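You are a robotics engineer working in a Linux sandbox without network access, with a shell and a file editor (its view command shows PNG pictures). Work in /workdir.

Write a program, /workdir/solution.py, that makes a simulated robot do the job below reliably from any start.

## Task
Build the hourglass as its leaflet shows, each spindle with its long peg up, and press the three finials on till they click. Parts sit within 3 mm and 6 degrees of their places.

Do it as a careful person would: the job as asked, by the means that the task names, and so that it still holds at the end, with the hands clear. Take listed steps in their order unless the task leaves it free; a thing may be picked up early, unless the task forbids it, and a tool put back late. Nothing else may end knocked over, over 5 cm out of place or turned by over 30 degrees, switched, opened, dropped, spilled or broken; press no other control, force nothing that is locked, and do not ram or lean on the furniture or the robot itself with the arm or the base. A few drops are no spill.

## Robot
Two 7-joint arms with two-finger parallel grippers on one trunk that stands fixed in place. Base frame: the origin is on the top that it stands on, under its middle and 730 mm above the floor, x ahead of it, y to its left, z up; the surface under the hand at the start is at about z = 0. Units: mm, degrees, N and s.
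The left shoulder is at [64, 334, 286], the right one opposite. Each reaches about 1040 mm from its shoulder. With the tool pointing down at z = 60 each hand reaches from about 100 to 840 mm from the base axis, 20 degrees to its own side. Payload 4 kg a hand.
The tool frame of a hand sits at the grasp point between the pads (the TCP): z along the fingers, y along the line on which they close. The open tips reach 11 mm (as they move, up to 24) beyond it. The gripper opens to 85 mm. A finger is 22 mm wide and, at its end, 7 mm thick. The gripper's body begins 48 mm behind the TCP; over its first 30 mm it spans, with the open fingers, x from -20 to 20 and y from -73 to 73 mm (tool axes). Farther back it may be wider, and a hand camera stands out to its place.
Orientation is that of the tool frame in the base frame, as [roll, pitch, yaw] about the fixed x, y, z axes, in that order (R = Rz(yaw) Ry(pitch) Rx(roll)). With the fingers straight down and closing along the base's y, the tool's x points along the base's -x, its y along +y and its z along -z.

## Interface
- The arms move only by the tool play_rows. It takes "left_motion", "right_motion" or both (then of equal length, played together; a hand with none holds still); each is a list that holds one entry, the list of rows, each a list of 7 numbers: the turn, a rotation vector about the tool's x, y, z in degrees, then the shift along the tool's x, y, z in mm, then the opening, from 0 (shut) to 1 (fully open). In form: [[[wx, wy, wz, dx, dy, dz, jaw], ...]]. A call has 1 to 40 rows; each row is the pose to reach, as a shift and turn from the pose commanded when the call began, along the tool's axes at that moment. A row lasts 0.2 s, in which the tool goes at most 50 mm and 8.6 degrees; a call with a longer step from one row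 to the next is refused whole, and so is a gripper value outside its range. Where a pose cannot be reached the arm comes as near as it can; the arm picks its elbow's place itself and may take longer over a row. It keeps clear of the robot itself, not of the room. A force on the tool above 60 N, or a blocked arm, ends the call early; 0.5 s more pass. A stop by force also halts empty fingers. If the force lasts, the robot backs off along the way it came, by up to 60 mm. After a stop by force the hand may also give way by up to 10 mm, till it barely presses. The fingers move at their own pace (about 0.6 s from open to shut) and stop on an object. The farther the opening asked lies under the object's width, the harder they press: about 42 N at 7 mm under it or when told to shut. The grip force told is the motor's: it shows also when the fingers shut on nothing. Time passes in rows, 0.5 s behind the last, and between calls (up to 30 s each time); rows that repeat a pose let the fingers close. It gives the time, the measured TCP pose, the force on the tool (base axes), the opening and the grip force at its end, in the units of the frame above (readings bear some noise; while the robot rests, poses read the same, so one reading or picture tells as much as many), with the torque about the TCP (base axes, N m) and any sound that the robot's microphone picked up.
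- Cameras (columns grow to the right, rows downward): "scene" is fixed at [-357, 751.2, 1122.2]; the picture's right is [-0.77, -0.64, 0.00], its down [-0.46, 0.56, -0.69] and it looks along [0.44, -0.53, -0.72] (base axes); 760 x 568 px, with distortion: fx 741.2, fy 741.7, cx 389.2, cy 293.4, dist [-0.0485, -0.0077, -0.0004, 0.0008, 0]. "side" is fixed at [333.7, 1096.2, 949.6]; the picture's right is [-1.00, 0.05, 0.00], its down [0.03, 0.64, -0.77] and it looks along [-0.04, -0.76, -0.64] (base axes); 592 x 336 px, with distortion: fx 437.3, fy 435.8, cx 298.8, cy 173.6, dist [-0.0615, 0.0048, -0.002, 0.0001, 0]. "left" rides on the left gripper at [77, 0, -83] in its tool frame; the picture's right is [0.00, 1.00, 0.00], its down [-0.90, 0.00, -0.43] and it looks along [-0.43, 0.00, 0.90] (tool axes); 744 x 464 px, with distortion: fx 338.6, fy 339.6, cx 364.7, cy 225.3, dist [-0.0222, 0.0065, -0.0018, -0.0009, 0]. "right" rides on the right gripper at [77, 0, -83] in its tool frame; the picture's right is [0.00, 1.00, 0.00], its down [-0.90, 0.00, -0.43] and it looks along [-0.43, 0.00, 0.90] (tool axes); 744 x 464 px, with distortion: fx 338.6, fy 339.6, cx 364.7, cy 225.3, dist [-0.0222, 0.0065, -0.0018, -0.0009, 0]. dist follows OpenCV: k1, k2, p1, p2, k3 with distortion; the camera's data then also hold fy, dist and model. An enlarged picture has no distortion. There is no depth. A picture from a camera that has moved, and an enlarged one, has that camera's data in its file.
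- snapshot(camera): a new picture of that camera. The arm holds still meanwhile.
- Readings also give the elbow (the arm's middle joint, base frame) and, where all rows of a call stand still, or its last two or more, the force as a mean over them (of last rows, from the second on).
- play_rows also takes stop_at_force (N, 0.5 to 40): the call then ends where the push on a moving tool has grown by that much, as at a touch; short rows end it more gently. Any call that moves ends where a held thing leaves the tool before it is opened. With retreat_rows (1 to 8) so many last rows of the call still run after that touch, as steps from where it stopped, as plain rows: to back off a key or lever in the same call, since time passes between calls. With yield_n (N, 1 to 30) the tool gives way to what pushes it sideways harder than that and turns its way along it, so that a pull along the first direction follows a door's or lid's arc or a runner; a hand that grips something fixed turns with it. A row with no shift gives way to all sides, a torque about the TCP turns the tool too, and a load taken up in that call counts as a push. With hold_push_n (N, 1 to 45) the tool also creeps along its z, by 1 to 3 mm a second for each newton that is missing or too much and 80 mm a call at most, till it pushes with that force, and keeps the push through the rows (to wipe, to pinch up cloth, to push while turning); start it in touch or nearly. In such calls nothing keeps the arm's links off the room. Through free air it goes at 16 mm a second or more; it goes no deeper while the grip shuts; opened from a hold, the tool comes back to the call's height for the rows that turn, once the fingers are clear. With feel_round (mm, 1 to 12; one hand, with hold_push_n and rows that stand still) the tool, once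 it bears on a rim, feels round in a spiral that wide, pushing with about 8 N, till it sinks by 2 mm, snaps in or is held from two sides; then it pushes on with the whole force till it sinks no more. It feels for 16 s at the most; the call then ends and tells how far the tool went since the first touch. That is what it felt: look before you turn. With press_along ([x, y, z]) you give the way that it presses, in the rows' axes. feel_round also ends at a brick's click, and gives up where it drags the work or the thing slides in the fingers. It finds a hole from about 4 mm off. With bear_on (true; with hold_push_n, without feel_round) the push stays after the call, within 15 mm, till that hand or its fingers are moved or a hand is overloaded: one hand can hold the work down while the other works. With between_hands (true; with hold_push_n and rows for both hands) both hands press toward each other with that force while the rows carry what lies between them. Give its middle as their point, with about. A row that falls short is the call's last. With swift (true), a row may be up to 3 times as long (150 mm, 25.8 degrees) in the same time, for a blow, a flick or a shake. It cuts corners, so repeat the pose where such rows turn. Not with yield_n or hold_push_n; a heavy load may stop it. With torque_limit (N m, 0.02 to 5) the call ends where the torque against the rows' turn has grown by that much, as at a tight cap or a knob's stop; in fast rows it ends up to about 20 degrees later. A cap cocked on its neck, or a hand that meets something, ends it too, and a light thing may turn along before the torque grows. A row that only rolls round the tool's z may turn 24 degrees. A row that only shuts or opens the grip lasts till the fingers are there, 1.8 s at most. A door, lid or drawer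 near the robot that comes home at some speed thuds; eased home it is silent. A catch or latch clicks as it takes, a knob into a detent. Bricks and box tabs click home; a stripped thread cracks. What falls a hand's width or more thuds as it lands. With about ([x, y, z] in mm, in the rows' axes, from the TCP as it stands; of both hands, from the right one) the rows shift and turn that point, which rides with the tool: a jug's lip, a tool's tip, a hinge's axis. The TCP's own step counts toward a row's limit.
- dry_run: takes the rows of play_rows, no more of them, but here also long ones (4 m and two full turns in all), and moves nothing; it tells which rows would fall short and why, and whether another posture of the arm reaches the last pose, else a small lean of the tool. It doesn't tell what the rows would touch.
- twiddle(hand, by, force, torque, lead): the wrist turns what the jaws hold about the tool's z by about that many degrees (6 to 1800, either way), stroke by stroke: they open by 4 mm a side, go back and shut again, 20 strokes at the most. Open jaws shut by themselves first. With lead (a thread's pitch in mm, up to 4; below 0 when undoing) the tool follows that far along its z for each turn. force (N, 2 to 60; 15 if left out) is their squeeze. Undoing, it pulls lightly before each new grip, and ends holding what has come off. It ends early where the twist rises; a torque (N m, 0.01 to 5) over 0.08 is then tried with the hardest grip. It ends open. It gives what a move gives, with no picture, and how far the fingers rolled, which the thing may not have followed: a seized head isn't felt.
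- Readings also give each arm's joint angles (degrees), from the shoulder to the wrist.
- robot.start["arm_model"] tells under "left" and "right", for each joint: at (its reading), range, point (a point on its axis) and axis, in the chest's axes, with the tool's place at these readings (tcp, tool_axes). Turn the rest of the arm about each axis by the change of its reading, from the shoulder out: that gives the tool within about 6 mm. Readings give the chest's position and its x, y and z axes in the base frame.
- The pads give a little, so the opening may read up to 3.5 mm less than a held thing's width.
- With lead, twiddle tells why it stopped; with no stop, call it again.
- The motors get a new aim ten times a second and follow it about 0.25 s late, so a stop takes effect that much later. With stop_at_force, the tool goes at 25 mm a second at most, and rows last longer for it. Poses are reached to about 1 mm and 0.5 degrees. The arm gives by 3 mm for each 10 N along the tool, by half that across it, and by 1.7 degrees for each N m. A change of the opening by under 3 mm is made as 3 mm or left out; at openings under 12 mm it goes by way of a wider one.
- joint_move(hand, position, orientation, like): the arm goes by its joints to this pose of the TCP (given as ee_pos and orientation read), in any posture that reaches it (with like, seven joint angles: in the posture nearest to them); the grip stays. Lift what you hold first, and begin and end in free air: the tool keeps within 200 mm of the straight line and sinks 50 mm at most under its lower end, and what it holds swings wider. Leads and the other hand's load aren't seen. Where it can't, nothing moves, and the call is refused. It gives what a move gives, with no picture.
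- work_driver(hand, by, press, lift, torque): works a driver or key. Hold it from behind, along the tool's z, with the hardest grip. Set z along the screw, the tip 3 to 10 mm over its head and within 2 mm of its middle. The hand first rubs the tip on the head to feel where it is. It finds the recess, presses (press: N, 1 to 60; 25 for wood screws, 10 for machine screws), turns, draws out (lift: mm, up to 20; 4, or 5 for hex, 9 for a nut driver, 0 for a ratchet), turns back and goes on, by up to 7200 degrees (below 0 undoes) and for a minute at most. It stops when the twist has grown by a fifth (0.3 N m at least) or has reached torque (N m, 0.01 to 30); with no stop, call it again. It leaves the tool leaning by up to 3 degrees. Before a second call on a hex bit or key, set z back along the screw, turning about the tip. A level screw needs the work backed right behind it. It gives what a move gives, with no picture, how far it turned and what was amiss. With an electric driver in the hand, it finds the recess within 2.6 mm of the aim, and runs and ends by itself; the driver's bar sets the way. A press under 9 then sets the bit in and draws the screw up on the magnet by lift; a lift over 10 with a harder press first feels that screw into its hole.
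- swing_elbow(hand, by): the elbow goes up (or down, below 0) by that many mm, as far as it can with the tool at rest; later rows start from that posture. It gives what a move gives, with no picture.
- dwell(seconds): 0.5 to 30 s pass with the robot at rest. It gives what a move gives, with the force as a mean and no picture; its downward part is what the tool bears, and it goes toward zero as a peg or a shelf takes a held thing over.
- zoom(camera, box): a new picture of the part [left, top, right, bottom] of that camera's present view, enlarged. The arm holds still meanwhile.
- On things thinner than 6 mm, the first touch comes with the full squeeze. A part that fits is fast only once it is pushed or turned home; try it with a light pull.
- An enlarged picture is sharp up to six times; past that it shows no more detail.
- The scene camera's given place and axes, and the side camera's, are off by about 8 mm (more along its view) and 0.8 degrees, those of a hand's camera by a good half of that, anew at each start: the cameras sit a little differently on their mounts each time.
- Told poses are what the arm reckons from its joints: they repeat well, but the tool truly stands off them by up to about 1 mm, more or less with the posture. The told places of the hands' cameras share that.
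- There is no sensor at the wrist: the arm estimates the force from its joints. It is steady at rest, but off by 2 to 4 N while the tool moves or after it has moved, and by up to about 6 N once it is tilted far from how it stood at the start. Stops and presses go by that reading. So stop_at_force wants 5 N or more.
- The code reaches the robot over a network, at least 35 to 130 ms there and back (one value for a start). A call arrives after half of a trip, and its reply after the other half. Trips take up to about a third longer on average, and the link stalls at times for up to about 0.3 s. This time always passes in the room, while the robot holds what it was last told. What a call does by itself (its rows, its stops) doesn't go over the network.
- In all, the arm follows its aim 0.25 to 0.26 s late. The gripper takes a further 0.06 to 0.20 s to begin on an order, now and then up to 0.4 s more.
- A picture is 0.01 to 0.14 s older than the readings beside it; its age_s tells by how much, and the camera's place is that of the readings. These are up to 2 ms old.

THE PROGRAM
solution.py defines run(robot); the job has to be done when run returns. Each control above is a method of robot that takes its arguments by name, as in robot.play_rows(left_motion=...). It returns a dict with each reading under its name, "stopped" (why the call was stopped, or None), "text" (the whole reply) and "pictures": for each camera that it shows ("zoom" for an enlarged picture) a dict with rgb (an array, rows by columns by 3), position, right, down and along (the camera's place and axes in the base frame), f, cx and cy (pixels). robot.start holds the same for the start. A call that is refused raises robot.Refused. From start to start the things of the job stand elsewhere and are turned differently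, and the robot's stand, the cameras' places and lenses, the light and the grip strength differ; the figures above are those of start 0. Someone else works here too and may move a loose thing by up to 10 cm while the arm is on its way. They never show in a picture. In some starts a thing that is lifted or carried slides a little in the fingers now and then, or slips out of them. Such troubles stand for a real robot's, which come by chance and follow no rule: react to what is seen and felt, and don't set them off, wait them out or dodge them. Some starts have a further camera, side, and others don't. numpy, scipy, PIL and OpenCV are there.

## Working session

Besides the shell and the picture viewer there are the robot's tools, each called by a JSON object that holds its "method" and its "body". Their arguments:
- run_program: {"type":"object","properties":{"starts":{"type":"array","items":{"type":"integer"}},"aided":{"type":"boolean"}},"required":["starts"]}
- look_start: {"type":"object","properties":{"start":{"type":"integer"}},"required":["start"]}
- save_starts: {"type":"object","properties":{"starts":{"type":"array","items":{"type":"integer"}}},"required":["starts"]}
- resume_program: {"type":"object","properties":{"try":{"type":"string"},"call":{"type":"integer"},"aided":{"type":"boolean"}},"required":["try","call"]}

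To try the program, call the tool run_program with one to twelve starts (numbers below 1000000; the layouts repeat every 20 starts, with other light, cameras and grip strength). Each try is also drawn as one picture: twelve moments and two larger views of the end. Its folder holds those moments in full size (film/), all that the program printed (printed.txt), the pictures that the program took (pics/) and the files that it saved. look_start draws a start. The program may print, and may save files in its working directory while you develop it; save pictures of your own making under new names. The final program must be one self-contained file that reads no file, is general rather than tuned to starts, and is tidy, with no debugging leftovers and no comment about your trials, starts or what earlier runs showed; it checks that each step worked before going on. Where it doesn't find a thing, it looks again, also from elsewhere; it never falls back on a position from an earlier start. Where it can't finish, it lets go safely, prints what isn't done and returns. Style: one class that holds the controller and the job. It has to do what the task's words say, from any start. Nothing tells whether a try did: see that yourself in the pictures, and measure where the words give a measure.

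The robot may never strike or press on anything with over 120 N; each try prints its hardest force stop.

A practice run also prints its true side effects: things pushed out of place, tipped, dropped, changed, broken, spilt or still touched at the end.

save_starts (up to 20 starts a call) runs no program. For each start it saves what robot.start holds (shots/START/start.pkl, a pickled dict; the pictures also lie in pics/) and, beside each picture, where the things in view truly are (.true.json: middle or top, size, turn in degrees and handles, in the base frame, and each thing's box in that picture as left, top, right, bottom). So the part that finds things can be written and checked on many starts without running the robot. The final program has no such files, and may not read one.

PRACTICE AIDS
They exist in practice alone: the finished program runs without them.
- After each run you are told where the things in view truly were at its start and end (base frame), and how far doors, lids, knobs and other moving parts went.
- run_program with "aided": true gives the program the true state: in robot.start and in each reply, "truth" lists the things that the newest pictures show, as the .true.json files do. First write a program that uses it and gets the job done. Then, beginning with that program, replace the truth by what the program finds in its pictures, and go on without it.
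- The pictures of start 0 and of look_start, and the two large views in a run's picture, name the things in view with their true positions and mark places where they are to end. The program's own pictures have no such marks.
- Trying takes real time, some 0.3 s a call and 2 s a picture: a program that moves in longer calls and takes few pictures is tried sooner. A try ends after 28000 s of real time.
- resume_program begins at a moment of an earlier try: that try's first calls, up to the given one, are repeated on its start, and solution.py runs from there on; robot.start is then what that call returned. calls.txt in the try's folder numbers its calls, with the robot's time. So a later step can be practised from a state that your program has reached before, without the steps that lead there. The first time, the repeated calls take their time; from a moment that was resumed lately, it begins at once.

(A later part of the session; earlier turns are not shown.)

```bash
cd /workdir; cat src/50_job.py src/90_run.py; cat dev/harness.py dev/job1.py dev/sb.sh
```

```text
    # ------------------------------------------------------------------------------------ handling

    def take_plan(self, hand, part, grasp):
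        """The best way to come down on a part with a grasp, turned about the part's axis."""
        width, upright = GRIP[part.kind][0], abs(part.pose[2, 2]) > 0.95
        pose = part.pose if upright or part.kind == 'top' else aligned(part.kind, part.pose, pose_of(rotation=turn([0, -90, 0])))
        floor = carry_over(pose, rings_of(part.kind))[:, 2].min() + 1.5
        angles = range(0, 360, 120) if part.kind == 'top' else range(5 * self.setbacks % 15, 360, 15)
        tools = [pose @ spin(angle) @ grasp for angle in angles]
        tools = [shifted(tool, UP * max(floor - lowest_tip(tool, width), 0)) for tool in tools
                 if angle_between(tool[:3, 2], -UP) < 56 and abs(tool[2, 1]) < 0.3]
        costs = np.array([angle_between(tool[:3, 2], -UP) + 100 * abs(tool[2, 1]) for tool in tools])
        strokes = [[shifted(tool, UP * height) for height in (75, 25, 0)] for tool in tools]
        touch = ['table', 'cradle', part.name] + [other.name for other in self.built() if other.kind in DISCS and floor > 10]
        return self.plan(hand, strokes, width + 18, touch=touch, costs=costs)

    def put_plan(self, hand, load, place):
        """The best way to bring a held part to its place: a look from above, down into it, and away."""
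        grasp, depth = np.linalg.inv(load.pose), DEPTH[load.kind]
        width, _, _, lowest = GRIP[load.kind]
        if angle_between(grasp[:3, 2], -UP) > 55 or lowest_tip(grasp, width) < lowest - 1.5:
            return None
        target, outward = self.foot().pose @ place, self.foot().pose[:3, :3] @ place[:3, 3] * [1, 1, 0] / HOLE_CIRCLE
        tools = [target @ spin(angle) @ grasp for angle in range(0, 360, 120 if load.kind == 'top' else 15)]
        tools = [tool for tool in tools if abs(tool[:3, 1] @ outward) < 0.75]
        strokes = []
        for tool in tools:
            aside = 25 * outward if load.kind == 'spindle' else -tool[:3, 0] * [1, 1, 0] * {'top': 45, 'finial': 15}.get(load.kind, 0)
            strokes.append([shifted(tool, step) for step in (aside + UP * (depth + 25), UP * (depth + 5), 0, UP * 75)])
        costs = np.array([angle_between(tool[:3, 2], -UP) + 15 * (1 - tool[:3, 0] @ outward) for tool in tools])
        if load.kind == 'spindle' and strokes:
            eyes = np.array([(stroke[0] @ self.mount[hand])[:3, 3] for stroke in strokes])
            marks = [carry_over(self.foot().pose @ spin(angle), [58, 0, FOOT_FACE]) for angle in range(0, 360, 45)]
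            costs += 120 * np.mean([~self.in_sight(eyes, mark) for mark in marks], 0)
        touch = [part.name for part in self.built() if part.kind in HOSTS[load.kind]]
        return self.plan(hand, strokes, width + 12, load, touch, costs)

    def holding(self, part, grasp):
        return SimpleNamespace(part=part, kind=part.kind, pose=np.linalg.inv(grasp), balks=0)

    def best_grasp(self, hand, part, place):
        """The grasp with which a hand would best put a spindle in its place, and the cost; or None."""
        plans = (self.put_plan(hand, self.holding(part, grasp_on(part.kind, tilt)), place) for tilt in TILTS[:7])
        return next(filter(None, plans), None)

    def fetch(self, kind, place):
        """Picks up a part with the hand and the grasp that lead best to its place."""
        parts = [part for part in self.parts if part.kind == kind and part.place is None]
        if not parts or kind in self.last_seen:
            return self.search(kind, place)
        parts, offers = [part for part in parts if part.stray] or parts, []
        for (cost, grasp), hand in itertools.product(grasps_on(kind), HANDS):
            if offers and min(offers)[0] < 2 * cost + 60:
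                break
            if plans := [(plan, part) for part in parts if (plan := self.take_plan(hand, part, grasp))]:
                plan, part = min(plans, key=lambda offer: offer[0].cost)
                onward = (self.best_grasp(OTHER[hand], part, place) if kind == 'spindle'
                          else self.put_plan(hand, self.holding(part, grasp), place))
                offers.append((cost + plan.cost + (onward.cost if onward else 300), len(offers), plan, part))
        if not offers:
            if self.setbacks % 4 == 3:
                self.review(centre_of(kind, parts[0].pose))
            raise RuntimeError(f'neither hand can get at the {kind}')
        self.take(*min(offers)[2:])

    def take(self, plan, part):
        hand, grasp = plan.hand, np.linalg.inv(part.pose) @ plan.poses[-1]
        self.travel(plan)
        self.slide(hand, opening=plan.opening)
        self.measure_part(hand, part)
        goal = part.pose @ grasp
        self.as_planned(goal, plan.poses[-1])
        self.slide(hand, shifted(goal, UP * 75))
        if self.lower(hand, goal, 25) > 12 or not self.grip(hand, part):
            self.slide(hand, opening=plan.opening)
            self.rise(hand, 75)
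            self.strike_off(part)
            raise RuntimeError(f'the {hand} hand has missed the {part.kind}')
        self.rise(hand, 55)

    def as_planned(self, goal, planned):
        """Insists that a measured goal lies so near to the planned one that the plan still holds."""
        shift, twist = gap_between(planned, goal)
        if np.linalg.norm(shift) > 10 or np.linalg.norm(twist) > 8:
            raise RuntimeError('things have shifted since the move was planned')

    def grip(self, hand, part):
        """Shuts the fingers on a part, and tells whether they have it."""
        self.slide(hand, opening=0, wait=3)
        if abs(self.width(hand) - GRIP[part.kind][0]) > 4:
            return False
        pose = np.linalg.inv(self.tool(hand)) @ part.pose
        across = centre_of(part.kind, pose)[1] if part.kind != 'spindle' else pose[1, 3]
        self.load[hand] = self.holding(part, np.linalg.inv(shifted(pose, [0, -across, 0])))
        return True

    def let_go(self, hand, opening):
        """Eases off, opens the fingers and leaves the part where it is."""
        load, self.load[hand] = self.load[hand], None
        load.part.pose = self.tool(hand) @ load.pose
        if (push := self.state[hand + '_ft_force'][2]) > 5:
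            self.rise(hand, 0.3 * (push - 2))
        self.slide(hand, opening=opening, wait=2)

    def meetings(self, giver, grasp):
        """Pairs of plans by which both hands meet on a spindle, low over the table."""
        taker, load = OTHER[giver], self.load[giver]
        side, foot = np.sign(self.arms[taker].shoulder[1]), self.foot().pose[:3, 3]
        spots = [np.array(spot, float) for spot in itertools.product((250, 330, 410), range(-240, 241, 120), (130, 230, 330))]
        for spot in sorted(spots, key=lambda spot: 3 * spot[2] + abs(spot[1]) + abs(spot[0] - 350) + np.linalg.norm(spot - foot) / 2):
            for axis in ([0, side, 1], [0, side, 1.7], [-0.7, side, 1.3], [0.7, side, 1.3]):
                poses = [pose_of(spot, axes_from(axis, UP)) @ spin(angle) for angle in range(0, 360, 30)]
                tools = [[tool] for pose in poses if (tool := pose @ np.linalg.inv(load.pose))[2, 2] < -0.3]
                if giving := self.plan(giver, tools, 0, load, least=25):
                    pose = giving.poses[0] @ load.pose
                    across = giving.poses[0][:3, 2]
                    strokes = [[shifted(pose_of(pose[:3, 3], axes_from(pose[:3, 2], np.cross(across, pose[:3, 2]) * way)) @ grasp,
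                                        pose[:3, 2] * back) for back in (70, 35, 0)] for way in (1, -1)]
                    centres, radii, _ = self.balls(giver, giving.track, 40, None)
                    if taking := self.plan(taker, strokes, 40, other=(centres[0], radii), least=5):
                        yield giving, taking

    def hand_over(self, giver, place):
        """Passes a spindle to the other hand, which takes it from its upper end. Tells whether that is possible."""
        taker, load = OTHER[giver], self.load[giver]
        onward = self.best_grasp(taker, load.part, place)
        if not onward or abs(load.pose[2, 2]) > 0.6:
            return False
        pairs = list(itertools.islice(self.meetings(giver, np.linalg.inv(onward.load.pose)), 6))
        if not pairs:
            return False
        giving, taking = min(pairs, key=lambda pair: pair[0].cost + pair[1].cost)
        grasp = np.linalg.inv(giving.poses[0] @ load.pose) @ taking.poses[-1]
        self.travel(giving)
        self.travel(taking, make_room=False)
        self.slide(taker, opening=40)
        self.measure_load(giver)
        load.part.pose = self.tool(giver) @ load.pose
        goal = load.part.pose @ grasp
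        self.as_planned(goal, taking.poses[-1])
        before = shifted(goal, load.part.pose[:3, 2] * 55)
        self.slide(taker, before)
        if self.slide(taker, goal, pace=5, stop_at_force=10)['stopped'] or not self.grip(taker, load.part):
            self.slide(taker, opening=40)
            self.slide(taker, before, pace=15)
            raise RuntimeError(f'the {taker} hand has missed the spindle')
        self.load[giver] = None
        self.slide(giver, opening=40, wait=2)
        self.slide(giver, self.tool(giver) @ pose_of([0, 0, -70]), pace=20)
        return True

    def set_down(self, hand):
        """Sets a held part on a free spot between the arms, upright if it can, so that it may be taken anew."""
        load = self.load[hand]
        spots = np.array(list(itertools.product(range(220, 461, 60), range(-240, 241, 60), [40])), float)
        free = np.min([distance_to_solid(spots, solid) for solid in self.solids()[1:]], 0)
        free = np.minimum(free, self.clutter.query(spots)[0]) if self.clutter else free
        dislike = np.linalg.norm(spots - [330, 0, 40], axis=1) / 8 + np.maximum(140 - free, 0)
        rests, targets, costs = [(9, 90), (20, 80)] if load.kind == 'spindle' else RESTS[load.kind], [], []
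        for spot, cost in zip(spots[np.argsort(dislike)[:8]], np.sort(dislike)):
            for (height, tilt), heading in itertools.product(rests, range(0, 360, 30)):
                for roll in range(0, 360, 180) if 0 < tilt < 180 else [0]:
                    rest = pose_of(UP * height, turn([0, 0, heading]) @ turn([0, tilt, 0]))
                    tool = aligned_grasp(rest, roll, load)
                    if angle_between(tool[:3, 2], -UP) < (82 if load.kind == 'spindle' else 66):
                        targets.append(shifted(tool, (spot - centre_of(load.kind, rest)) * [1, 1, 0]))
                        costs.append(cost + 2 * tilt + 20 * height * (load.kind == 'spindle') + 30 * rest[0, 2])
        plan = self.plan(hand, [[shifted(tool, UP * height) for height in (40, 0, 75)] for tool in targets],
                         GRIP[load.kind][0] + 16, load, ['table'], np.array(costs))
        if not plan:
            raise RuntimeError(f'there is no spot to set the {load.kind} on')
        target = plan.poses[1] @ load.pose
        self.travel(plan)
        self.measure_load(hand)
        goal = target @ np.linalg.inv(load.pose)
        self.as_planned(goal, plan.poses[1])
        self.lower(hand, goal, 15, 4)
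        self.let_go(hand, plan.opening)
        load.part.pose = target
        self.rise(hand, 75)

    # ------------------------------------------------------------------------------------ building

    def insert(self, plan, place):
        """Lowers a held part into its place, lets go of it and looks whether it sits there."""
        hand, load, part = plan.hand, plan.load, plan.load.part
        turned_place = np.linalg.inv(self.foot().pose) @ plan.poses[2] @ load.pose
        self.travel(plan)
        self.slide(hand)
        self.measure_load(hand)
        self.measure_assembly(hand)
        goal, depth = self.foot().pose @ turned_place @ np.linalg.inv(load.pose), DEPTH[load.kind]
        self.as_planned(goal, plan.poses[2])
        clicks, enough = self.clicks, min(depth / 2, 4.5)
        if self.lower(hand, goal, depth + 5, 6) > enough and self.clicks == clicks:
            self.bear_down(hand, 10, feel_round=3)
        if not -4.5 < self.tool(hand)[2, 3] - goal[2, 3] <= enough and self.clicks == clicks:
            load.balks += 1
            self.slide(hand, shifted(goal, UP * (depth + 25)), pace=10)
            raise RuntimeError(f'the {load.kind} does not come to rest in its place')
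        if load.kind == 'finial':
            self.press(hand, clicks, (15, 25))
        self.let_go(hand, plan.opening)
        self.rise(hand, 75)
        part.clicked = load.kind == 'finial' and self.clicks > clicks
        if not part.clicked and not self.in_place([self.view(hand, [(load.kind, part.pose)], 45)], load.kind, place):
            self.strike_off(part)
            raise RuntimeError(f'the {load.kind} is not seen in its place')
        part.place, part.pose = place, self.foot().pose @ place

    def press(self, hand, clicks, pushes):
        """Presses down on one spot, harder and harder, till more than so many clicks have been heard."""
        spot = self.tool(hand)
        for push in pushes:
            if self.clicks == clicks:
                self.bear_down(hand, push, shifted(spot, UP * (self.tool(hand)[2, 3] - spot[2, 3])))

    def press_home(self, part):
        """Presses a finial that sits on its peg with the tips of the shut fingers."""
        tips = [pose_of(part.pose[:3, 3] + UP * BULK['finial'][0][2]) @ spin(angle) @ pose_of(rotation=turn([180, tilt, 0]))
                for angle in range(0, 360, 30) for tilt in (0, 10, -10)]
        strokes = [[shifted(tip @ pose_of([0, 0, -tip_reach(0)]), UP * height) for height in (45, 0)] for tip in tips]
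        plans = [self.plan(hand, strokes, 0, touch=[part.name], costs=np.tile([0, 30, 30], 12)) for hand in HANDS]
        if not any(plans):
            raise RuntimeError('neither hand can get at the finial')
        plan, clicks = min(filter(None, plans), key=lambda plan: plan.cost), self.clicks
        self.travel(plan)
        self.slide(plan.hand, opening=0, wait=2)
        self.lower(plan.hand, plan.poses[1], 15, 5)
        self.press(plan.hand, clicks, (15, 25, 35, 45))
        self.rise(plan.hand, 60)
        part.clicked = self.clicks > clicks
        if not part.clicked:
            raise RuntimeError('the finial does not click')

    def advance(self, kind, place):
        """Does the next thing that a step of the leaflet needs."""
        hand = next((hand for hand in HANDS if self.load[hand]), None)
        if not self.foot():
            self.search('foot', np.eye(4))
        elif not hand:
            self.fetch(kind, place)
        elif self.load[hand].balks < 3 and (plan := self.put_plan(hand, self.load[hand], place)):
            self.insert(plan, place)
        elif kind != 'spindle' or not self.hand_over(hand, place):
            self.set_down(hand)

    def persist(self, attempts, done, action, *arguments):
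        """Repeats an action, whatever setbacks it meets, till something is done. Tells whether it is."""
        self.setbacks = 0
        for _ in range(attempts):
            if done():
                break
            try:
                action(*arguments)
            except (RuntimeError, self.robot.Refused) as setback:
                self.setbacks += 1
                print(f'Setback: {setback}.')
        return done()

    def build(self):
        self.survey()
        for kind, place in LEAFLET:
            self.persist(ATTEMPTS, lambda: self.part_at(place) or self.vain_searches > 2, self.advance, kind, place)
            if not (part := self.part_at(place)):
                return
            if kind == 'finial':
                self.persist(3, lambda: part.clicked, self.press_home, part)

    def undone(self):
        return [kind for kind, place in LEAFLET
                if not (part := self.part_at(place)) or kind == 'finial' and not part.clicked]

    def finish(self):
        """Sets down what is still held, takes the hands away and tells how the job stands."""
        for hand in HANDS:
            self.persist(5, lambda: not self.load[hand], self.set_down, hand)
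            self.persist(3, lambda: self.tool(hand)[2, 3] > 350, self.park, hand)
        print('Not done: ' + ', '.join(self.undone()) + '.' if self.undone() else 'The hourglass is built.')


def run(robot):
    builder = HourglassBuilder(robot)
    try:
        builder.build()
    except (RuntimeError, robot.Refused) as trouble:
        print(f'Giving up: {trouble}.')
    finally:
        builder.finish()


import pickle,time,sys,traceback
np.set_printoptions(precision=2,suppress=True,linewidth=170)
KIND={'hourglass foot':'foot','cork seat':'seat','sand glass':'glass','knobbed hourglass top':'top','turned spindle':'spindle','acorn finial':'finial'}
MID={'foot':11,'seat':7,'glass':72,'top':16,'spindle':7.5,'finial':12.5}
class Logged(HourglassBuilder):
    n=0; verbose=True
    def __init__(self,robot):
        super().__init__(robot); self.meta=[]; self.tag=''; self.real={}; self.moves=[]
    def call(self,control,**a):
        h=a.get('hand') or ('left' if 'left_motion' in a else 'right' if 'right_motion' in a else None); t=time.time(); q0=h and self.posture(h); w0=h and self.width(h)
        try: return super().call(control,**a)
        except self.robot.Refused as e:
            print('   REFUSED',control,str(e)[:150]); h=None; self.n-=1; raise
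        finally:
            self.n+=1; S=self.state; self.real[control]=self.real.get(control,0)+time.time()-t
            if h:
                self.n+=0; self.moves.append((self.n,control,h,q0,self.posture(h),max(w0,self.width(h)),S['t']))
                extra=[l[:110] for l in S['text'].split('\n') if not l.startswith(('t:','left_','right_','chest','truth','head pan','force stops so','stops so')) and 'joints allow' not in l]
                print(f"  #{self.n} {control[:1]}{h[0]} t{S['t']:.0f}",*S[h+'_ee_pos'],'F',*S[h+'_ft_force'],'w',S[h+'_width'],f'({time.time()-t:.0f}s)',*extra)
    def view(self,hand,*a,**k):
        v=super().view(hand,*a,**k); v.n=self.n
        self.meta.append(dict(n=self.n,tag=self.tag,hand=hand,pose=v.pose,lens=v.lens,slack=v.slack,tool=self.tool(hand),fingers=v.fingers,balls=v.balls,truth=self.state.get('truth'),parts=[(p.kind,p.pose.copy(),p.place is not None) for p in self.parts],load=self.load[hand] and (self.load[hand].part.kind,self.load[hand].pose.copy())))
        return v
    def true_off(self,kind,pose):
        self.known=getattr(self,'known',{})
        ts=[t for t in self.state.get('truth') or [] if KIND.get(t['name'])==kind]
        if not ts: return 'untold'
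        c=carry_over(pose,[0,0,MID[kind]]); t=min(ts,key=lambda t:np.linalg.norm(t['centre']-c)); s=f"off {np.round(c-t['centre'],1)}"
        if kind in('foot','top'): s+=f" yaw {(yaw_of(pose)-t['yaw']-90+60)%120-60:.1f}"
        if kind=='spindle' and abs(pose[2,2])<.5: s+=f" yaw {(np.degrees(np.arctan2(pose[1,2],pose[0,2]))-t['yaw']-90+180)%360-180:.1f}"
        return s+f" tilt {angle_between(pose[:3,2],UP):.1f}/{t['tilt']}"
def logged_run(cls,robot):
    t=time.time(); out=sys.stdout; sys.stdout=open('log.txt','w',buffering=1); d=cls(robot)
    try: m=d.job()
    except Exception as e: traceback.print_exc(file=sys.stdout); m=repr(e)
    pickle.dump(d.meta,open('meta.pkl','wb')); pickle.dump(dict(moves=d.moves,arms=d.arms,walls=d.walls,sills=d.sills,cloud=d.cloud,clutter=d.clutter and d.clutter.data),open('moves.pkl','wb')); print({k:round(v) for k,v in d.real.items()})
    sys.stdout.close(); sys.stdout=out; print(m,'real',round(time.time()-t),'cpu',round(time.process_time()))


def _wrap(name):
    def f(self,*a,**k):
        desc=' '.join(x if isinstance(x,str) else getattr(x,'name',None) or getattr(x,'hand','') for x in a if not isinstance(x,(list,np.ndarray,dict,tuple)))
        print(f'> {name} {desc}'); old,self.tag=self.tag,name; t=time.process_time()
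        try: return getattr(super(Dev,self),name)(*a,**k)
        finally: self.tag=old
    return f
_fit_part=fit_part; LAST=[]
def fit_part(*a,**k):
    f=_fit_part(*a,**k); LAST.append(f); return f
_fit_camera=fit_camera
def fit_camera(*a):
    f=_fit_camera(*a); print('   camera',f.kind,f'{f.share:.2f}',f.correction); return f
class Dev(Logged):
    for _n in 'calibrate search find_assembly fetch take hand_over set_down insert press_home park'.split(): locals()[_n]=_wrap(_n)
    def note(self,kind,pose):
        p=super().note(kind,pose); print('   noted',p.name,centre_of(kind,pose),self.true_off(kind,pose)); return p
    def measure_part(self,hand,part):
        old=part.pose; del LAST[:]
        try: super().measure_part(hand,part)
        finally: print('   PART',part.kind,'shares',*[f'{f.share:.2f}' for f in LAST],'moved',part.pose[:3,3]-old[:3,3],self.true_off(part.kind,part.pose))
    def measure_load(self,hand):
        L=self.load[hand]; old=L.pose; del LAST[:]
        super().measure_load(hand)
        print('   LOAD',L.kind,f'share {max(f.share for f in LAST[:18 if L.kind=="glass" else 6]):.2f} best {max(f.share for f in LAST):.2f} n {LAST[0].count}','moved',centre_of(L.kind,L.pose)-centre_of(L.kind,old),f'{angle_between(L.pose[:3,2],old[:3,2]):.1f}',self.true_off(L.kind,self.tool(hand)@L.pose))
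    def fit_hosts(self,views,kind,others):
        old=self.foot().pose; f=super().fit_hosts(views,kind,others)
        print('   HOSTS',kind,f'share {f.share:.2f} n {f.count}','moved',f.pose[:3,3]-old[:3,3],f'{yaw_of(f.pose)-yaw_of(old):.1f}',self.true_off('foot',f.pose)); return f
    def in_place(self,views,kind,place):
        r=super().in_place(views,kind,place); f=LAST[-1]
        print('   PLACED',kind,r,f'share {f.share:.2f} n {f.count} tilt {angle_between(f.pose[:3,2],UP):.1f}',self.true_off(kind,f.pose)); return r
    def examine(self,find,view):
        print('   EXAMINE',find.kind,centre_of(find.kind,find.pose),f'share {find.share:.2f}'); fits=list(super().examine(find,view))
        for f in sorted(fits,key=lambda f:-f.merit)[:4]: print(f'      merit {f.merit:.2f}',centre_of(f.kind,f.pose),self.true_off(f.kind,f.pose))
        return fits
    def lower(self,hand,goal,*a):
        r=super().lower(hand,goal,*a); print('   lowered, left',self.tool(hand)[:3,3]-goal[:3,3]); return r
    def job(self):
        try: self.build()
        finally: self.finish()
        undone=self.undone()
        return f"undone {undone} sim {self.state['t']:.0f} calls {self.n} setbacks {open('log.txt').read().count('Setback')}"
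def run(robot): logged_run(Dev,robot)
#!/bin/bash
# setbacks of the logs of a run
for f in /workdir/runs/$1_start*/log.txt; do echo "== $(basename $(dirname $f))"; grep -n -E "Setback|> search|> find_a|> set_down|> review|Traceback|Giving|Not done|blocked|over 60|force on the tool was|thud|crack" $f | sed -E 's/ F [-0-9. ]+ w / w /' | cut -c1-130 | awk -F: '{k=$0; sub(/^[0-9]+:/,"",k); if(k!=p) print; p=k}' | head -${2:-14}; done
```

```bash
cd /workdir; dev/sb.sh 017 24; cat dev/state.py; cat dev/t23.py; cat dev/t20.py
```

```text
== 017_start40
== 017_start41
401:  #371 jr t762 438.0 298.3 248.7 w 0.0 (19s) heard: thud stopped (right hand): the held thing left the tool; the commanded pos
402:Setback: the finial has slipped out of the right hand.
404:> search finial
== 017_start42
== 017_start43
== 017_start44
== 017_start45
== 017_start46
373:Setback: the finial has slipped out of the left hand.
375:> search finial
398:Setback: neither hand can get at the finial.
== 017_start47
== 017_start48
126:> search seat
199:Setback: neither hand can get at the seat.
240:Not done: seat, glass, spindle, spindle, spindle, top, finial, finial, finial.
== 017_start49
408:Setback: the finial has slipped out of the left hand.
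410:> search finial
450:> set_down left
== 017_start50
302:Setback: the right hand has missed the top.
304:> search top
== 017_start51
249:> find_assembly 
261:Setback: the foot had to be looked for.
"""Rebuilds the controller's state at the end (or at call n) of a logged run, on the kinematic stand-in."""
from vis import *
from fake import Fake
from scipy.spatial import cKDTree
def rebuild(r,n=10**9,cls=None):
    r='runs/'+r; s=int(r.split('start')[1]); F=Fake(S,s%20); B=(cls or S.HourglassBuilder)(F)
    d=pickle.load(open(r+'/moves.pkl','rb')); meta=[m for m in pickle.load(open(r+'/meta.pkl','rb')) if m['n']<=n]
    B.walls,B.sills,B.cloud=d['walls'],d['sills'],d['cloud']; B.clutter=cKDTree(d['clutter']) if d['clutter'] is not None else None
    for m in d['moves']:
        if m[0]<=n: F.set(m[2],m[4]); F.st[m[2]+'_width']=m[5]; B.jaw[m[2]]=min(m[5],85)
    B.state.update(F.st)
    first=next(m for m in meta if m['tag'] not in('','calibrate','park'))
    for k,p,b in first['parts']:
        if k=='spindle': B.note(k,p)
    B.parts=[]; cr=list(B.cradle)
    for k,p,b in meta[-1]['parts']: B.note(k,p).built=b
    B.cradle=cr; foot=B.foot()
    for p in B.parts:
        if p.built and p is not foot: p.place=min((pl for k,pl in S.LEAFLET if k==p.kind),key=lambda pl:np.linalg.norm((foot.pose@pl-p.pose)[:3,3]))
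    B.meta,B.moves=meta,d['moves']
    return B
def why(B,hand,postures,opening,load=None,touch=()):
    c,r,tips=B.balls(hand,postures,opening,load); out={'walls':(B.distance_to_walls(c)-r)}
    for so in B.solids():
        if load and so[0]==load.part.name: continue
        g=S.distance_to_solid(c,so)-r
        if so[0] in touch: g[:,tips]=999
        if so[0]==hand: g[:,:8]=999
        out[so[0]]=np.minimum(out.get(so[0],999),g)
    if B.clutter: out['clutter']=B.clutter.query(c)[0]-r-8
    own=np.full(c.shape[:2],999.); own[:,12:]=(np.linalg.norm(c[:,12:,None]-c[:,None,:3],axis=3)-r[12:,None]-r[:3]).min(2); out['own']=own
    return [sorted((round(g[i].min()),k,int(g[i].argmin())) for k,g in out.items())[:3] for i in range(len(c))]
# replays the survey's mapping and stock-taking on logged views
import sys; sys.path[:0]=['.','dev']
from state import *
for r in sys.argv[1:]:
    s=int(r.split('start')[1])%20; meta=pickle.load(open('runs/'+r+'/meta.pkl','rb')); k=next(i for i,m in enumerate(meta) if m['tag']!='')
    V=load_run('runs/'+r,lambda m:m['n']<=meta[k-1]['n']); B=S.HourglassBuilder(Fake(S,s)); scans=[V[i:i+3] for i in range(0,len(V)-2,3)]
    f='runs/'+r+'/cloud.pkl'
    if not os.path.exists(f): pickle.dump([S.stereo_points(vs[1],vs[::2]) for vs in scans],open(f,'wb'))
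    it=iter(pickle.load(open(f,'rb'))); sp=S.stereo_points; S.stereo_points=lambda *a:next(it)
    for vs in scans: B.map_room(vs)
    S.stereo_points=sp
    for kind,p in true_parts(s):
        c=S.centre_of(kind,p); hid=[B.behind_clutter(vs[0],kind,c) for vs in scans if S.shows(vs[0],c[None])[0]]
        D=B.clutter.data; near=D[np.linalg.norm((D-c)[:,:2],axis=1)<25]
        if any(hid): print(r,kind,c.round(),'hidden in',sum(hid),'of',len(hid),'clutter above at z',np.unique(near[:,2]),len(near))
# the search on the logged views of a run; examine gets the views of the other scans that show the find
import sys; sys.path[:0]=['.','dev']
from state import *
r,kind=sys.argv[1:3]
V=load_run('runs/'+r,lambda m:m['tag']=='search'); B=rebuild(r,V[0].m['n'])
B.state['truth']=V[0].m['truth']
scans=[V[i:i+3] for i in range(0,len(V)-2,3)]
for vs in scans:
    t=time.process_time(); F=B.finds(vs,kind)+B.finds(vs[::-1],kind)
    print(vs[0].m['n'],vs[0].pose[:3,3],f'{time.process_time()-t:.0f}s',[(S.centre_of(kind,f.pose).round().tolist(),round(f.share,2)) for f in F])
    if F:
        c=S.centre_of(kind,F[0].pose)
        others=[o[1] for o in scans if o is not vs and S.shows(o[1],c[None])[0]]; others.sort(key=lambda o:np.linalg.norm(o.pose[:3,3]-c)); it=iter(others[:2]); left=[len(others)]
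        def watch(*a,**k): left[0]-=1; return left[0]>=0
        B.watch=watch; B.view=lambda *a:next(it); t=time.process_time()
        fits=sorted(B.examine(F[0],vs),key=lambda f:-f.merit)
        print('    ',len(others),f'{time.process_time()-t:.0f}s',[(S.centre_of(kind,f.pose).round(1).tolist(),round(S.angle_between(f.pose[:3,2],S.UP)),round(f.merit,2)) for f in fits[:4]])
```

```bash
cd /workdir; sed -n 365,440p runs/017_start46/log.txt | cut -c1-200; echo; sed -n 240,275p runs/017_start51/log.txt | cut -c1-200; echo; sed -n 292,335p runs/017_start50/log.txt | cut -c1-200
```

```text
  #329 pl t684 538.0 130.6 51.0 F 0.0 0.8 0.9 w 39.6 (3s)
  #330 pl t685 538.3 129.4 50.8 F -0.6 1.1 0.1 w 39.6 (1s)
  #331 pl t687 537.9 130.5 26.6 F 0.4 0.4 0.9 w 39.6 (3s)
   lowered, left [-0.28  0.26  0.52]
  #332 pl t689 538.0 130.5 26.5 F 0.3 0.4 0.9 w 21.6 (3s)
  #333 pl t690 538.9 130.8 81.8 F 0.2 -0.4 -0.4 w 21.6 (3s)
> insert left
  #334 jl t695 453.9 118.4 169.1 F -0.5 0.5 1.2 w 0.0 (10s) stopped (left hand): the held thing left the tool; the commanded pose is now the measured one
Setback: the finial has slipped out of the left hand.
> fetch finial
> search finial
> park left
  #335 jl t700 439.5 429.7 400.0 F -0.5 -0.8 -0.4 w 0.0 (9s)
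> park right
  #336 jr t701 330.0 -430.0 399.8 F 0.6 0.4 0.2 w 29.1 (2s)
  #337 jl t706 408.9 105.2 373.6 F 0.3 1.4 -0.5 w 0.0 (8s)
  #338 pl t708 408.7 105.0 373.4 F 0.3 1.3 -0.7 w 85.2 (2s)
  #340 pl t709 454.3 105.8 374.0 F -2.3 0.1 0.1 w 85.2 (2s)
  #342 pl t710 453.3 147.7 389.8 F 0.4 -0.8 -0.7 w 85.2 (2s)
   HOSTS finial share 0.70 n 3148 moved [ 0.67 -1.15  0.04] -0.4 off [ 0.6 -0.5 -0. ] yaw -0.5 tilt 0.1/0
   PLACED finial False share 0.35 n 396 tilt 3.5 off [ -4.9 -79.8  -2.7] tilt 3.5/0
   EXAMINE finial [671.37  12.61   7.32] share 0.75
  #344 jl t722 540.2 127.7 223.1 F -0.1 -0.5 0.3 w 85.2 (13s)
  #345 jl t724 625.8 125.2 187.1 F -0.2 -0.4 -0.2 w 85.2 (3s)
  #346 pl t724 625.7 125.4 187.0 F -0.3 -0.4 -0.6 w 85.2 (1s)
  #348 jl t726 625.7 125.4 186.9 F -0.4 -0.4 -0.6 w 85.2 (2s)
  #349 pl t726 625.7 125.4 187.0 F -0.4 -0.4 -0.7 w 85.2 (1s)
      merit 0.74 [670.35  12.65   9.5 ] off [ 0.4 -0.3 -1.5] tilt 96.0/96
      merit 0.74 [670.37  12.64   9.51] off [ 0.4 -0.4 -1.5] tilt 96.0/96
      merit 0.74 [670.35  12.65   9.5 ] off [ 0.3 -0.4 -1.5] tilt 96.0/96
      merit 0.70 [670.58  12.46   8.9 ] off [ 0.6 -0.5 -2.1] tilt 97.0/96
   noted finial 21 [670.35  12.65  10.69] off [ 0.4 -0.3 -0.3] tilt 96.0/96
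> fetch finial
Setback: neither hand can get at the finial.
> fetch finial
Setback: neither hand can get at the finial.
> fetch finial
  #351 jl t739 537.8 116.9 239.9 F -0.4 0.1 0.3 w 85.2 (16s)
  #352 jl t742 558.0 44.4 369.6 F -0.8 2.0 -1.3 w 85.2 (3s)
  #353 pl t742 557.9 44.6 368.8 F -1.3 2.0 -1.5 w 85.2 (1s)
  #355 pl t744 580.3 83.3 366.4 F -3.1 0.6 -0.6 w 85.2 (2s)
  #357 pl t745 540.4 106.8 367.4 F -1.2 -0.3 0.1 w 85.2 (2s)
Setback: neither hand can get at the finial.
> fetch finial
Setback: neither hand can get at the finial.
> fetch finial
Setback: neither hand can get at the finial.
> fetch finial
Setback: neither hand can get at the finial.
> fetch finial
  #359 jl t755 566.3 36.8 300.8 F -0.7 1.3 -0.5 w 85.2 (12s)
  #360 pl t756 566.3 35.6 299.3 F -0.7 1.8 -0.1 w 85.2 (2s)
  #362 pl t757 588.4 75.6 297.9 F -1.9 0.3 1.3 w 85.2 (1s)
  #364 pl t759 549.3 97.1 298.2 F -1.1 0.0 0.5 w 85.2 (2s)
Setback: neither hand can get at the finial.
> fetch finial
> take right finial 21
> park left
  #366 jl t767 240.0 429.7 400.1 F 0.1 0.2 0.1 w 85.2 (8s)
  #367 jr t771 501.9 -88.6 260.3 F 0.0 -1.4 0.2 w 29.1 (4s)
  #368 jr t773 584.6 76.9 167.1 F -0.8 -0.8 -2.1 w 29.1 (3s)
  #369 jr t774 658.3 21.3 102.8 F -1.1 0.5 -0.1 w 29.1 (2s)
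  #370 pr t775 658.2 21.5 102.9 F -1.1 0.4 -0.2 w 39.3 (1s)
   PART finial shares 0.63 0.31 0.34 0.44 0.38 0.62 moved [ 0.58 -0.2   0.  ] off [ 0.7 -0.9 -0.3] tilt 96.0/96
  #372 pr t777 657.1 20.6 104.1 F -0.4 0.1 -0.5 w 39.3 (2s)
  #373 pr t780 659.1 20.2 52.8 F 0.2 -0.2 0.0 w 39.3 (5s)
  #374 pr t780 657.8 19.9 52.9 F 0.7 0.0 -0.6 w 39.3 (1s)
  #375 pr t783 657.8 20.7 28.6 F -0.3 0.4 -1.3 w 39.3 (4s)
   lowered, left [-0.2   0.32  0.33]
  #376 pr t784 657.8 20.8 28.8 F 0.1 1.2 -1.3 w 20.4 (4s)
  #377 pr t786 658.0 20.8 83.3 F 0.6 -1.6 -2.2 w 20.4 (3s)
> insert right
  #378 jr t788 608.6 89.0 85.1 F -0.4 -0.2 -1.9 w 20.4 (6s)
  #379 jr t790 485.7 126.7 104.2 F 1.5 -0.6 -1.4 w 20.4 (5s)
  #380 jr t792 518.1 42.4 195.7 F 0.0 0.9 -1.6 w 20.4 (5s)
  #381 jr t794 387.2 102.7 233.6 F 0.4 0.3 0.4 w 20.4 (5s)

  #228 jr t541 504.0 -73.2 272.9 F -0.7 1.3 -2.4 w 17.5 (7s)
  #229 jr t544 591.1 -85.0 494.0 F -0.8 3.3 -0.9 w 17.5 (6s)
  #230 jr t546 535.2 85.6 352.4 F -0.1 1.6 0.4 w 17.5 (3s)
  #231 jr t548 612.7 100.7 377.5 F -1.7 -0.1 -3.0 w 17.5 (3s)
  #232 jr t550 635.6 136.2 239.1 F -0.8 1.0 -0.5 w 17.5 (5s)
  #233 jr t551 675.0 34.9 203.8 F 0.9 1.7 -1.3 w 17.5 (2s)
  #234 pr t552 674.9 36.1 203.9 F 1.3 2.2 -0.8 w 17.5 (1s)
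   LOAD spindle share 0.66 best 0.66 n 639 moved [-0.09  0.38  1.08] 0.3 off [-0.1 -0.1 -0.8] tilt 0.3/0
   HOSTS spindle share 0.24 n 142 moved [ 1.13  0.31 -0.24] -0.9 off [ 0.9 -0.2  0. ] yaw -0.7 tilt 0.0/0
> find_assembly 
> park left
  #237 jl t558 440.2 430.6 400.0 F 0.1 -2.4 -1.0 w 40.5 (8s)
> park right
  #238 jr t562 656.0 90.9 222.0 F -0.6 -0.5 -0.6 w 17.5 (8s)
  #239 jr t564 585.7 139.4 244.3 F -0.3 -0.1 -1.8 w 17.5 (3s)
  #240 jr t566 514.8 37.3 406.4 F 0.6 1.9 -2.6 w 17.5 (4s)
  #241 jr t569 439.4 -430.6 400.1 F 0.3 2.7 -1.6 w 17.5 (6s)
  #242 jl t574 543.4 188.2 180.0 F 0.3 -1.3 -0.2 w 40.5 (10s)
  #243 pl t576 543.9 187.8 180.1 F 0.1 -1.2 1.0 w 85.2 (3s)
  #245 pl t577 566.6 218.0 154.0 F 0.8 -3.1 2.5 w 85.2 (2s)
  #247 pl t578 527.8 238.8 145.3 F -1.1 -1.9 2.2 w 85.2 (3s)
Setback: the foot had to be looked for.
> insert right
  #249 jr t600 575.5 -109.6 569.3 F -1.1 0.4 -1.4 w 17.5 (35s)
  #250 jr t602 596.6 15.5 437.0 F 1.0 0.6 -1.7 w 17.5 (4s)
  #251 jr t604 627.3 111.4 228.6 F 0.0 1.8 -1.6 w 17.5 (3s)
  #252 jr t605 638.3 104.9 224.5 F -1.3 1.4 -2.3 w 17.5 (2s)
  #253 jr t606 675.4 35.6 203.5 F -0.5 0.3 -1.5 w 17.5 (4s)
  #254 pr t607 675.4 35.6 203.7 F -0.7 0.4 -1.7 w 17.5 (2s)
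   LOAD spindle share 0.67 best 0.67 n 639 moved [ 0.   -0.09  0.05] 0.1 off [ 0.4  0.8 -1.1] tilt 0.1/0
   HOSTS spindle share 0.22 n 140 moved [ 0.39 -0.3  -0.  ] 0.0 off [ 1.3  0.  -0. ] yaw -0.9 tilt 0.0/0
  #257 pr t612 650.1 38.4 184.3 F -0.4 1.1 -0.9 w 17.5 (6s)
  #258 pr t613 650.2 38.5 184.7 F -0.5 1.3 -0.7 w 17.5 (2s)
  #259 pr t615 651.0 40.0 167.7 F -0.6 0.6 6.5 w 17.5 (6s)
   lowered, left [ 0.73  1.11 -0.56]
  #260 pr t616 651.2 40.1 167.7 F -0.8 0.3 5.8 w 17.5 (2s)

  #264 pr t618 452.3 -301.8 117.0 F -0.1 0.8 -2.0 w 45.2 (1s)
   PART top shares 0.80 0.80 moved [-1.21  1.52  0.  ] off [ 0.  -0.8  0. ] yaw 0.2 tilt 0.0/0
  #266 pr t620 451.1 -299.2 118.2 F -0.1 0.0 -2.3 w 45.2 (2s)
  #267 pr t623 450.7 -299.8 66.6 F 1.6 -0.8 -2.2 w 45.2 (5s)
  #268 pr t624 450.8 -299.8 67.1 F 1.6 -0.8 -2.3 w 45.2 (1s)
  #269 pr t626 451.5 -300.2 42.5 F 0.6 -0.4 -1.2 w 45.2 (3s)
   lowered, left [ 0.48 -0.37  0.2 ]
  #270 pr t628 451.4 -300.7 42.5 F 0.7 -0.4 -1.1 w 0.0 (3s)
  #271 pr t629 451.4 -300.7 42.5 F 0.9 -0.7 -1.0 w 45.6 (2s)
  #272 pr t631 451.6 -300.7 118.1 F 1.2 0.0 -1.9 w 45.6 (2s)
Setback: the right hand has missed the top.
> fetch top
> search top
> park left
  #273 jl t632 240.2 200.1 400.5 F 1.1 -0.5 -3.9 w 29.2 (1s)
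> park right
  #274 jr t634 473.9 -335.2 240.4 F 0.2 -0.1 -1.9 w 45.6 (3s)
  #275 jr t637 440.0 -429.9 400.2 F 1.4 0.6 -0.9 w 45.6 (3s)
  #276 jr t641 443.2 -351.4 303.0 F 1.3 0.5 -1.7 w 45.6 (4s)
  #277 pr t642 443.5 -350.7 303.3 F 1.1 0.5 -1.7 w 85.2 (2s)
  #279 pr t644 399.3 -350.8 295.2 F 0.4 0.3 -1.6 w 85.2 (2s)
  #281 pr t645 397.7 -395.7 303.5 F 1.3 -0.4 -0.9 w 85.2 (2s)
   HOSTS top share 0.66 n 2738 moved [-0.05 -1.01 -0.83] -0.1 off [ 0.8 -0.9 -0.5] yaw 0.0 tilt 0.0/0
   PLACED top False share 0.26 n 881 tilt 0.4 off [-271.4   56.2  162.1] yaw 40.1 tilt 0.4/0
   EXAMINE top [ 514.16 -321.07    9.05] share 0.81
  #283 jr t657 497.8 -354.4 153.4 F 0.8 0.9 -0.3 w 85.2 (12s)
  #284 pr t657 497.6 -354.4 153.1 F 0.7 0.8 -0.3 w 85.2 (1s)
  #286 jr t663 381.9 -231.5 244.8 F -0.6 0.7 -2.1 w 85.2 (8s)
  #287 pr t664 381.9 -231.6 244.8 F -0.7 0.9 -2.2 w 85.2 (1s)
      merit 0.82 [ 514.54 -320.93    8.13] off [-0.5 -0.9  0.1] yaw 0.3 tilt 0.1/0
      merit 0.82 [ 514.55 -320.92    8.12] off [-0.5 -0.9  0.1] yaw 0.3 tilt 0.1/0
      merit 0.82 [ 514.54 -320.93    8.13] off [-0.5 -0.9  0.1] yaw 0.3 tilt 0.1/0
      merit 0.78 [ 514.51 -320.91    8.24] off [-0.5 -0.9  0.2] yaw 0.2 tilt 0.4/0
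   noted top 21 [ 514.54 -320.93    8.  ] off [-0.5 -0.9  0. ] yaw 0.3 tilt 0.0/0
> fetch top
> take right top 21
  #289 jr t695 514.3 -320.8 117.4 F -0.2 0.2 -1.5 w 85.2 (37s)
  #290 pr t696 514.3 -320.8 117.4 F -0.3 0.2 -1.5 w 45.2 (3s)
   PART top shares 0.78 0.78 moved [-0.07 -1.29  0.  ] off [-0.5 -2.2  0. ] yaw 0.3 tilt 0.0/0
  #292 pr t698 514.8 -322.5 117.3 F -0.2 0.2 -1.3 w 45.2 (2s)
  #293 pr t701 514.7 -322.2 67.0 F 0.2 -0.6 -0.5 w 45.2 (4s)
  #294 pr t702 514.7 -322.4 67.8 F 0.1 -0.7 -1.2 w 45.2 (1s)
  #295 pr t704 514.4 -321.9 41.9 F 0.7 -0.4 -1.3 w 45.2 (3s)
   lowered, left [-0.07  0.32 -0.4 ]
```

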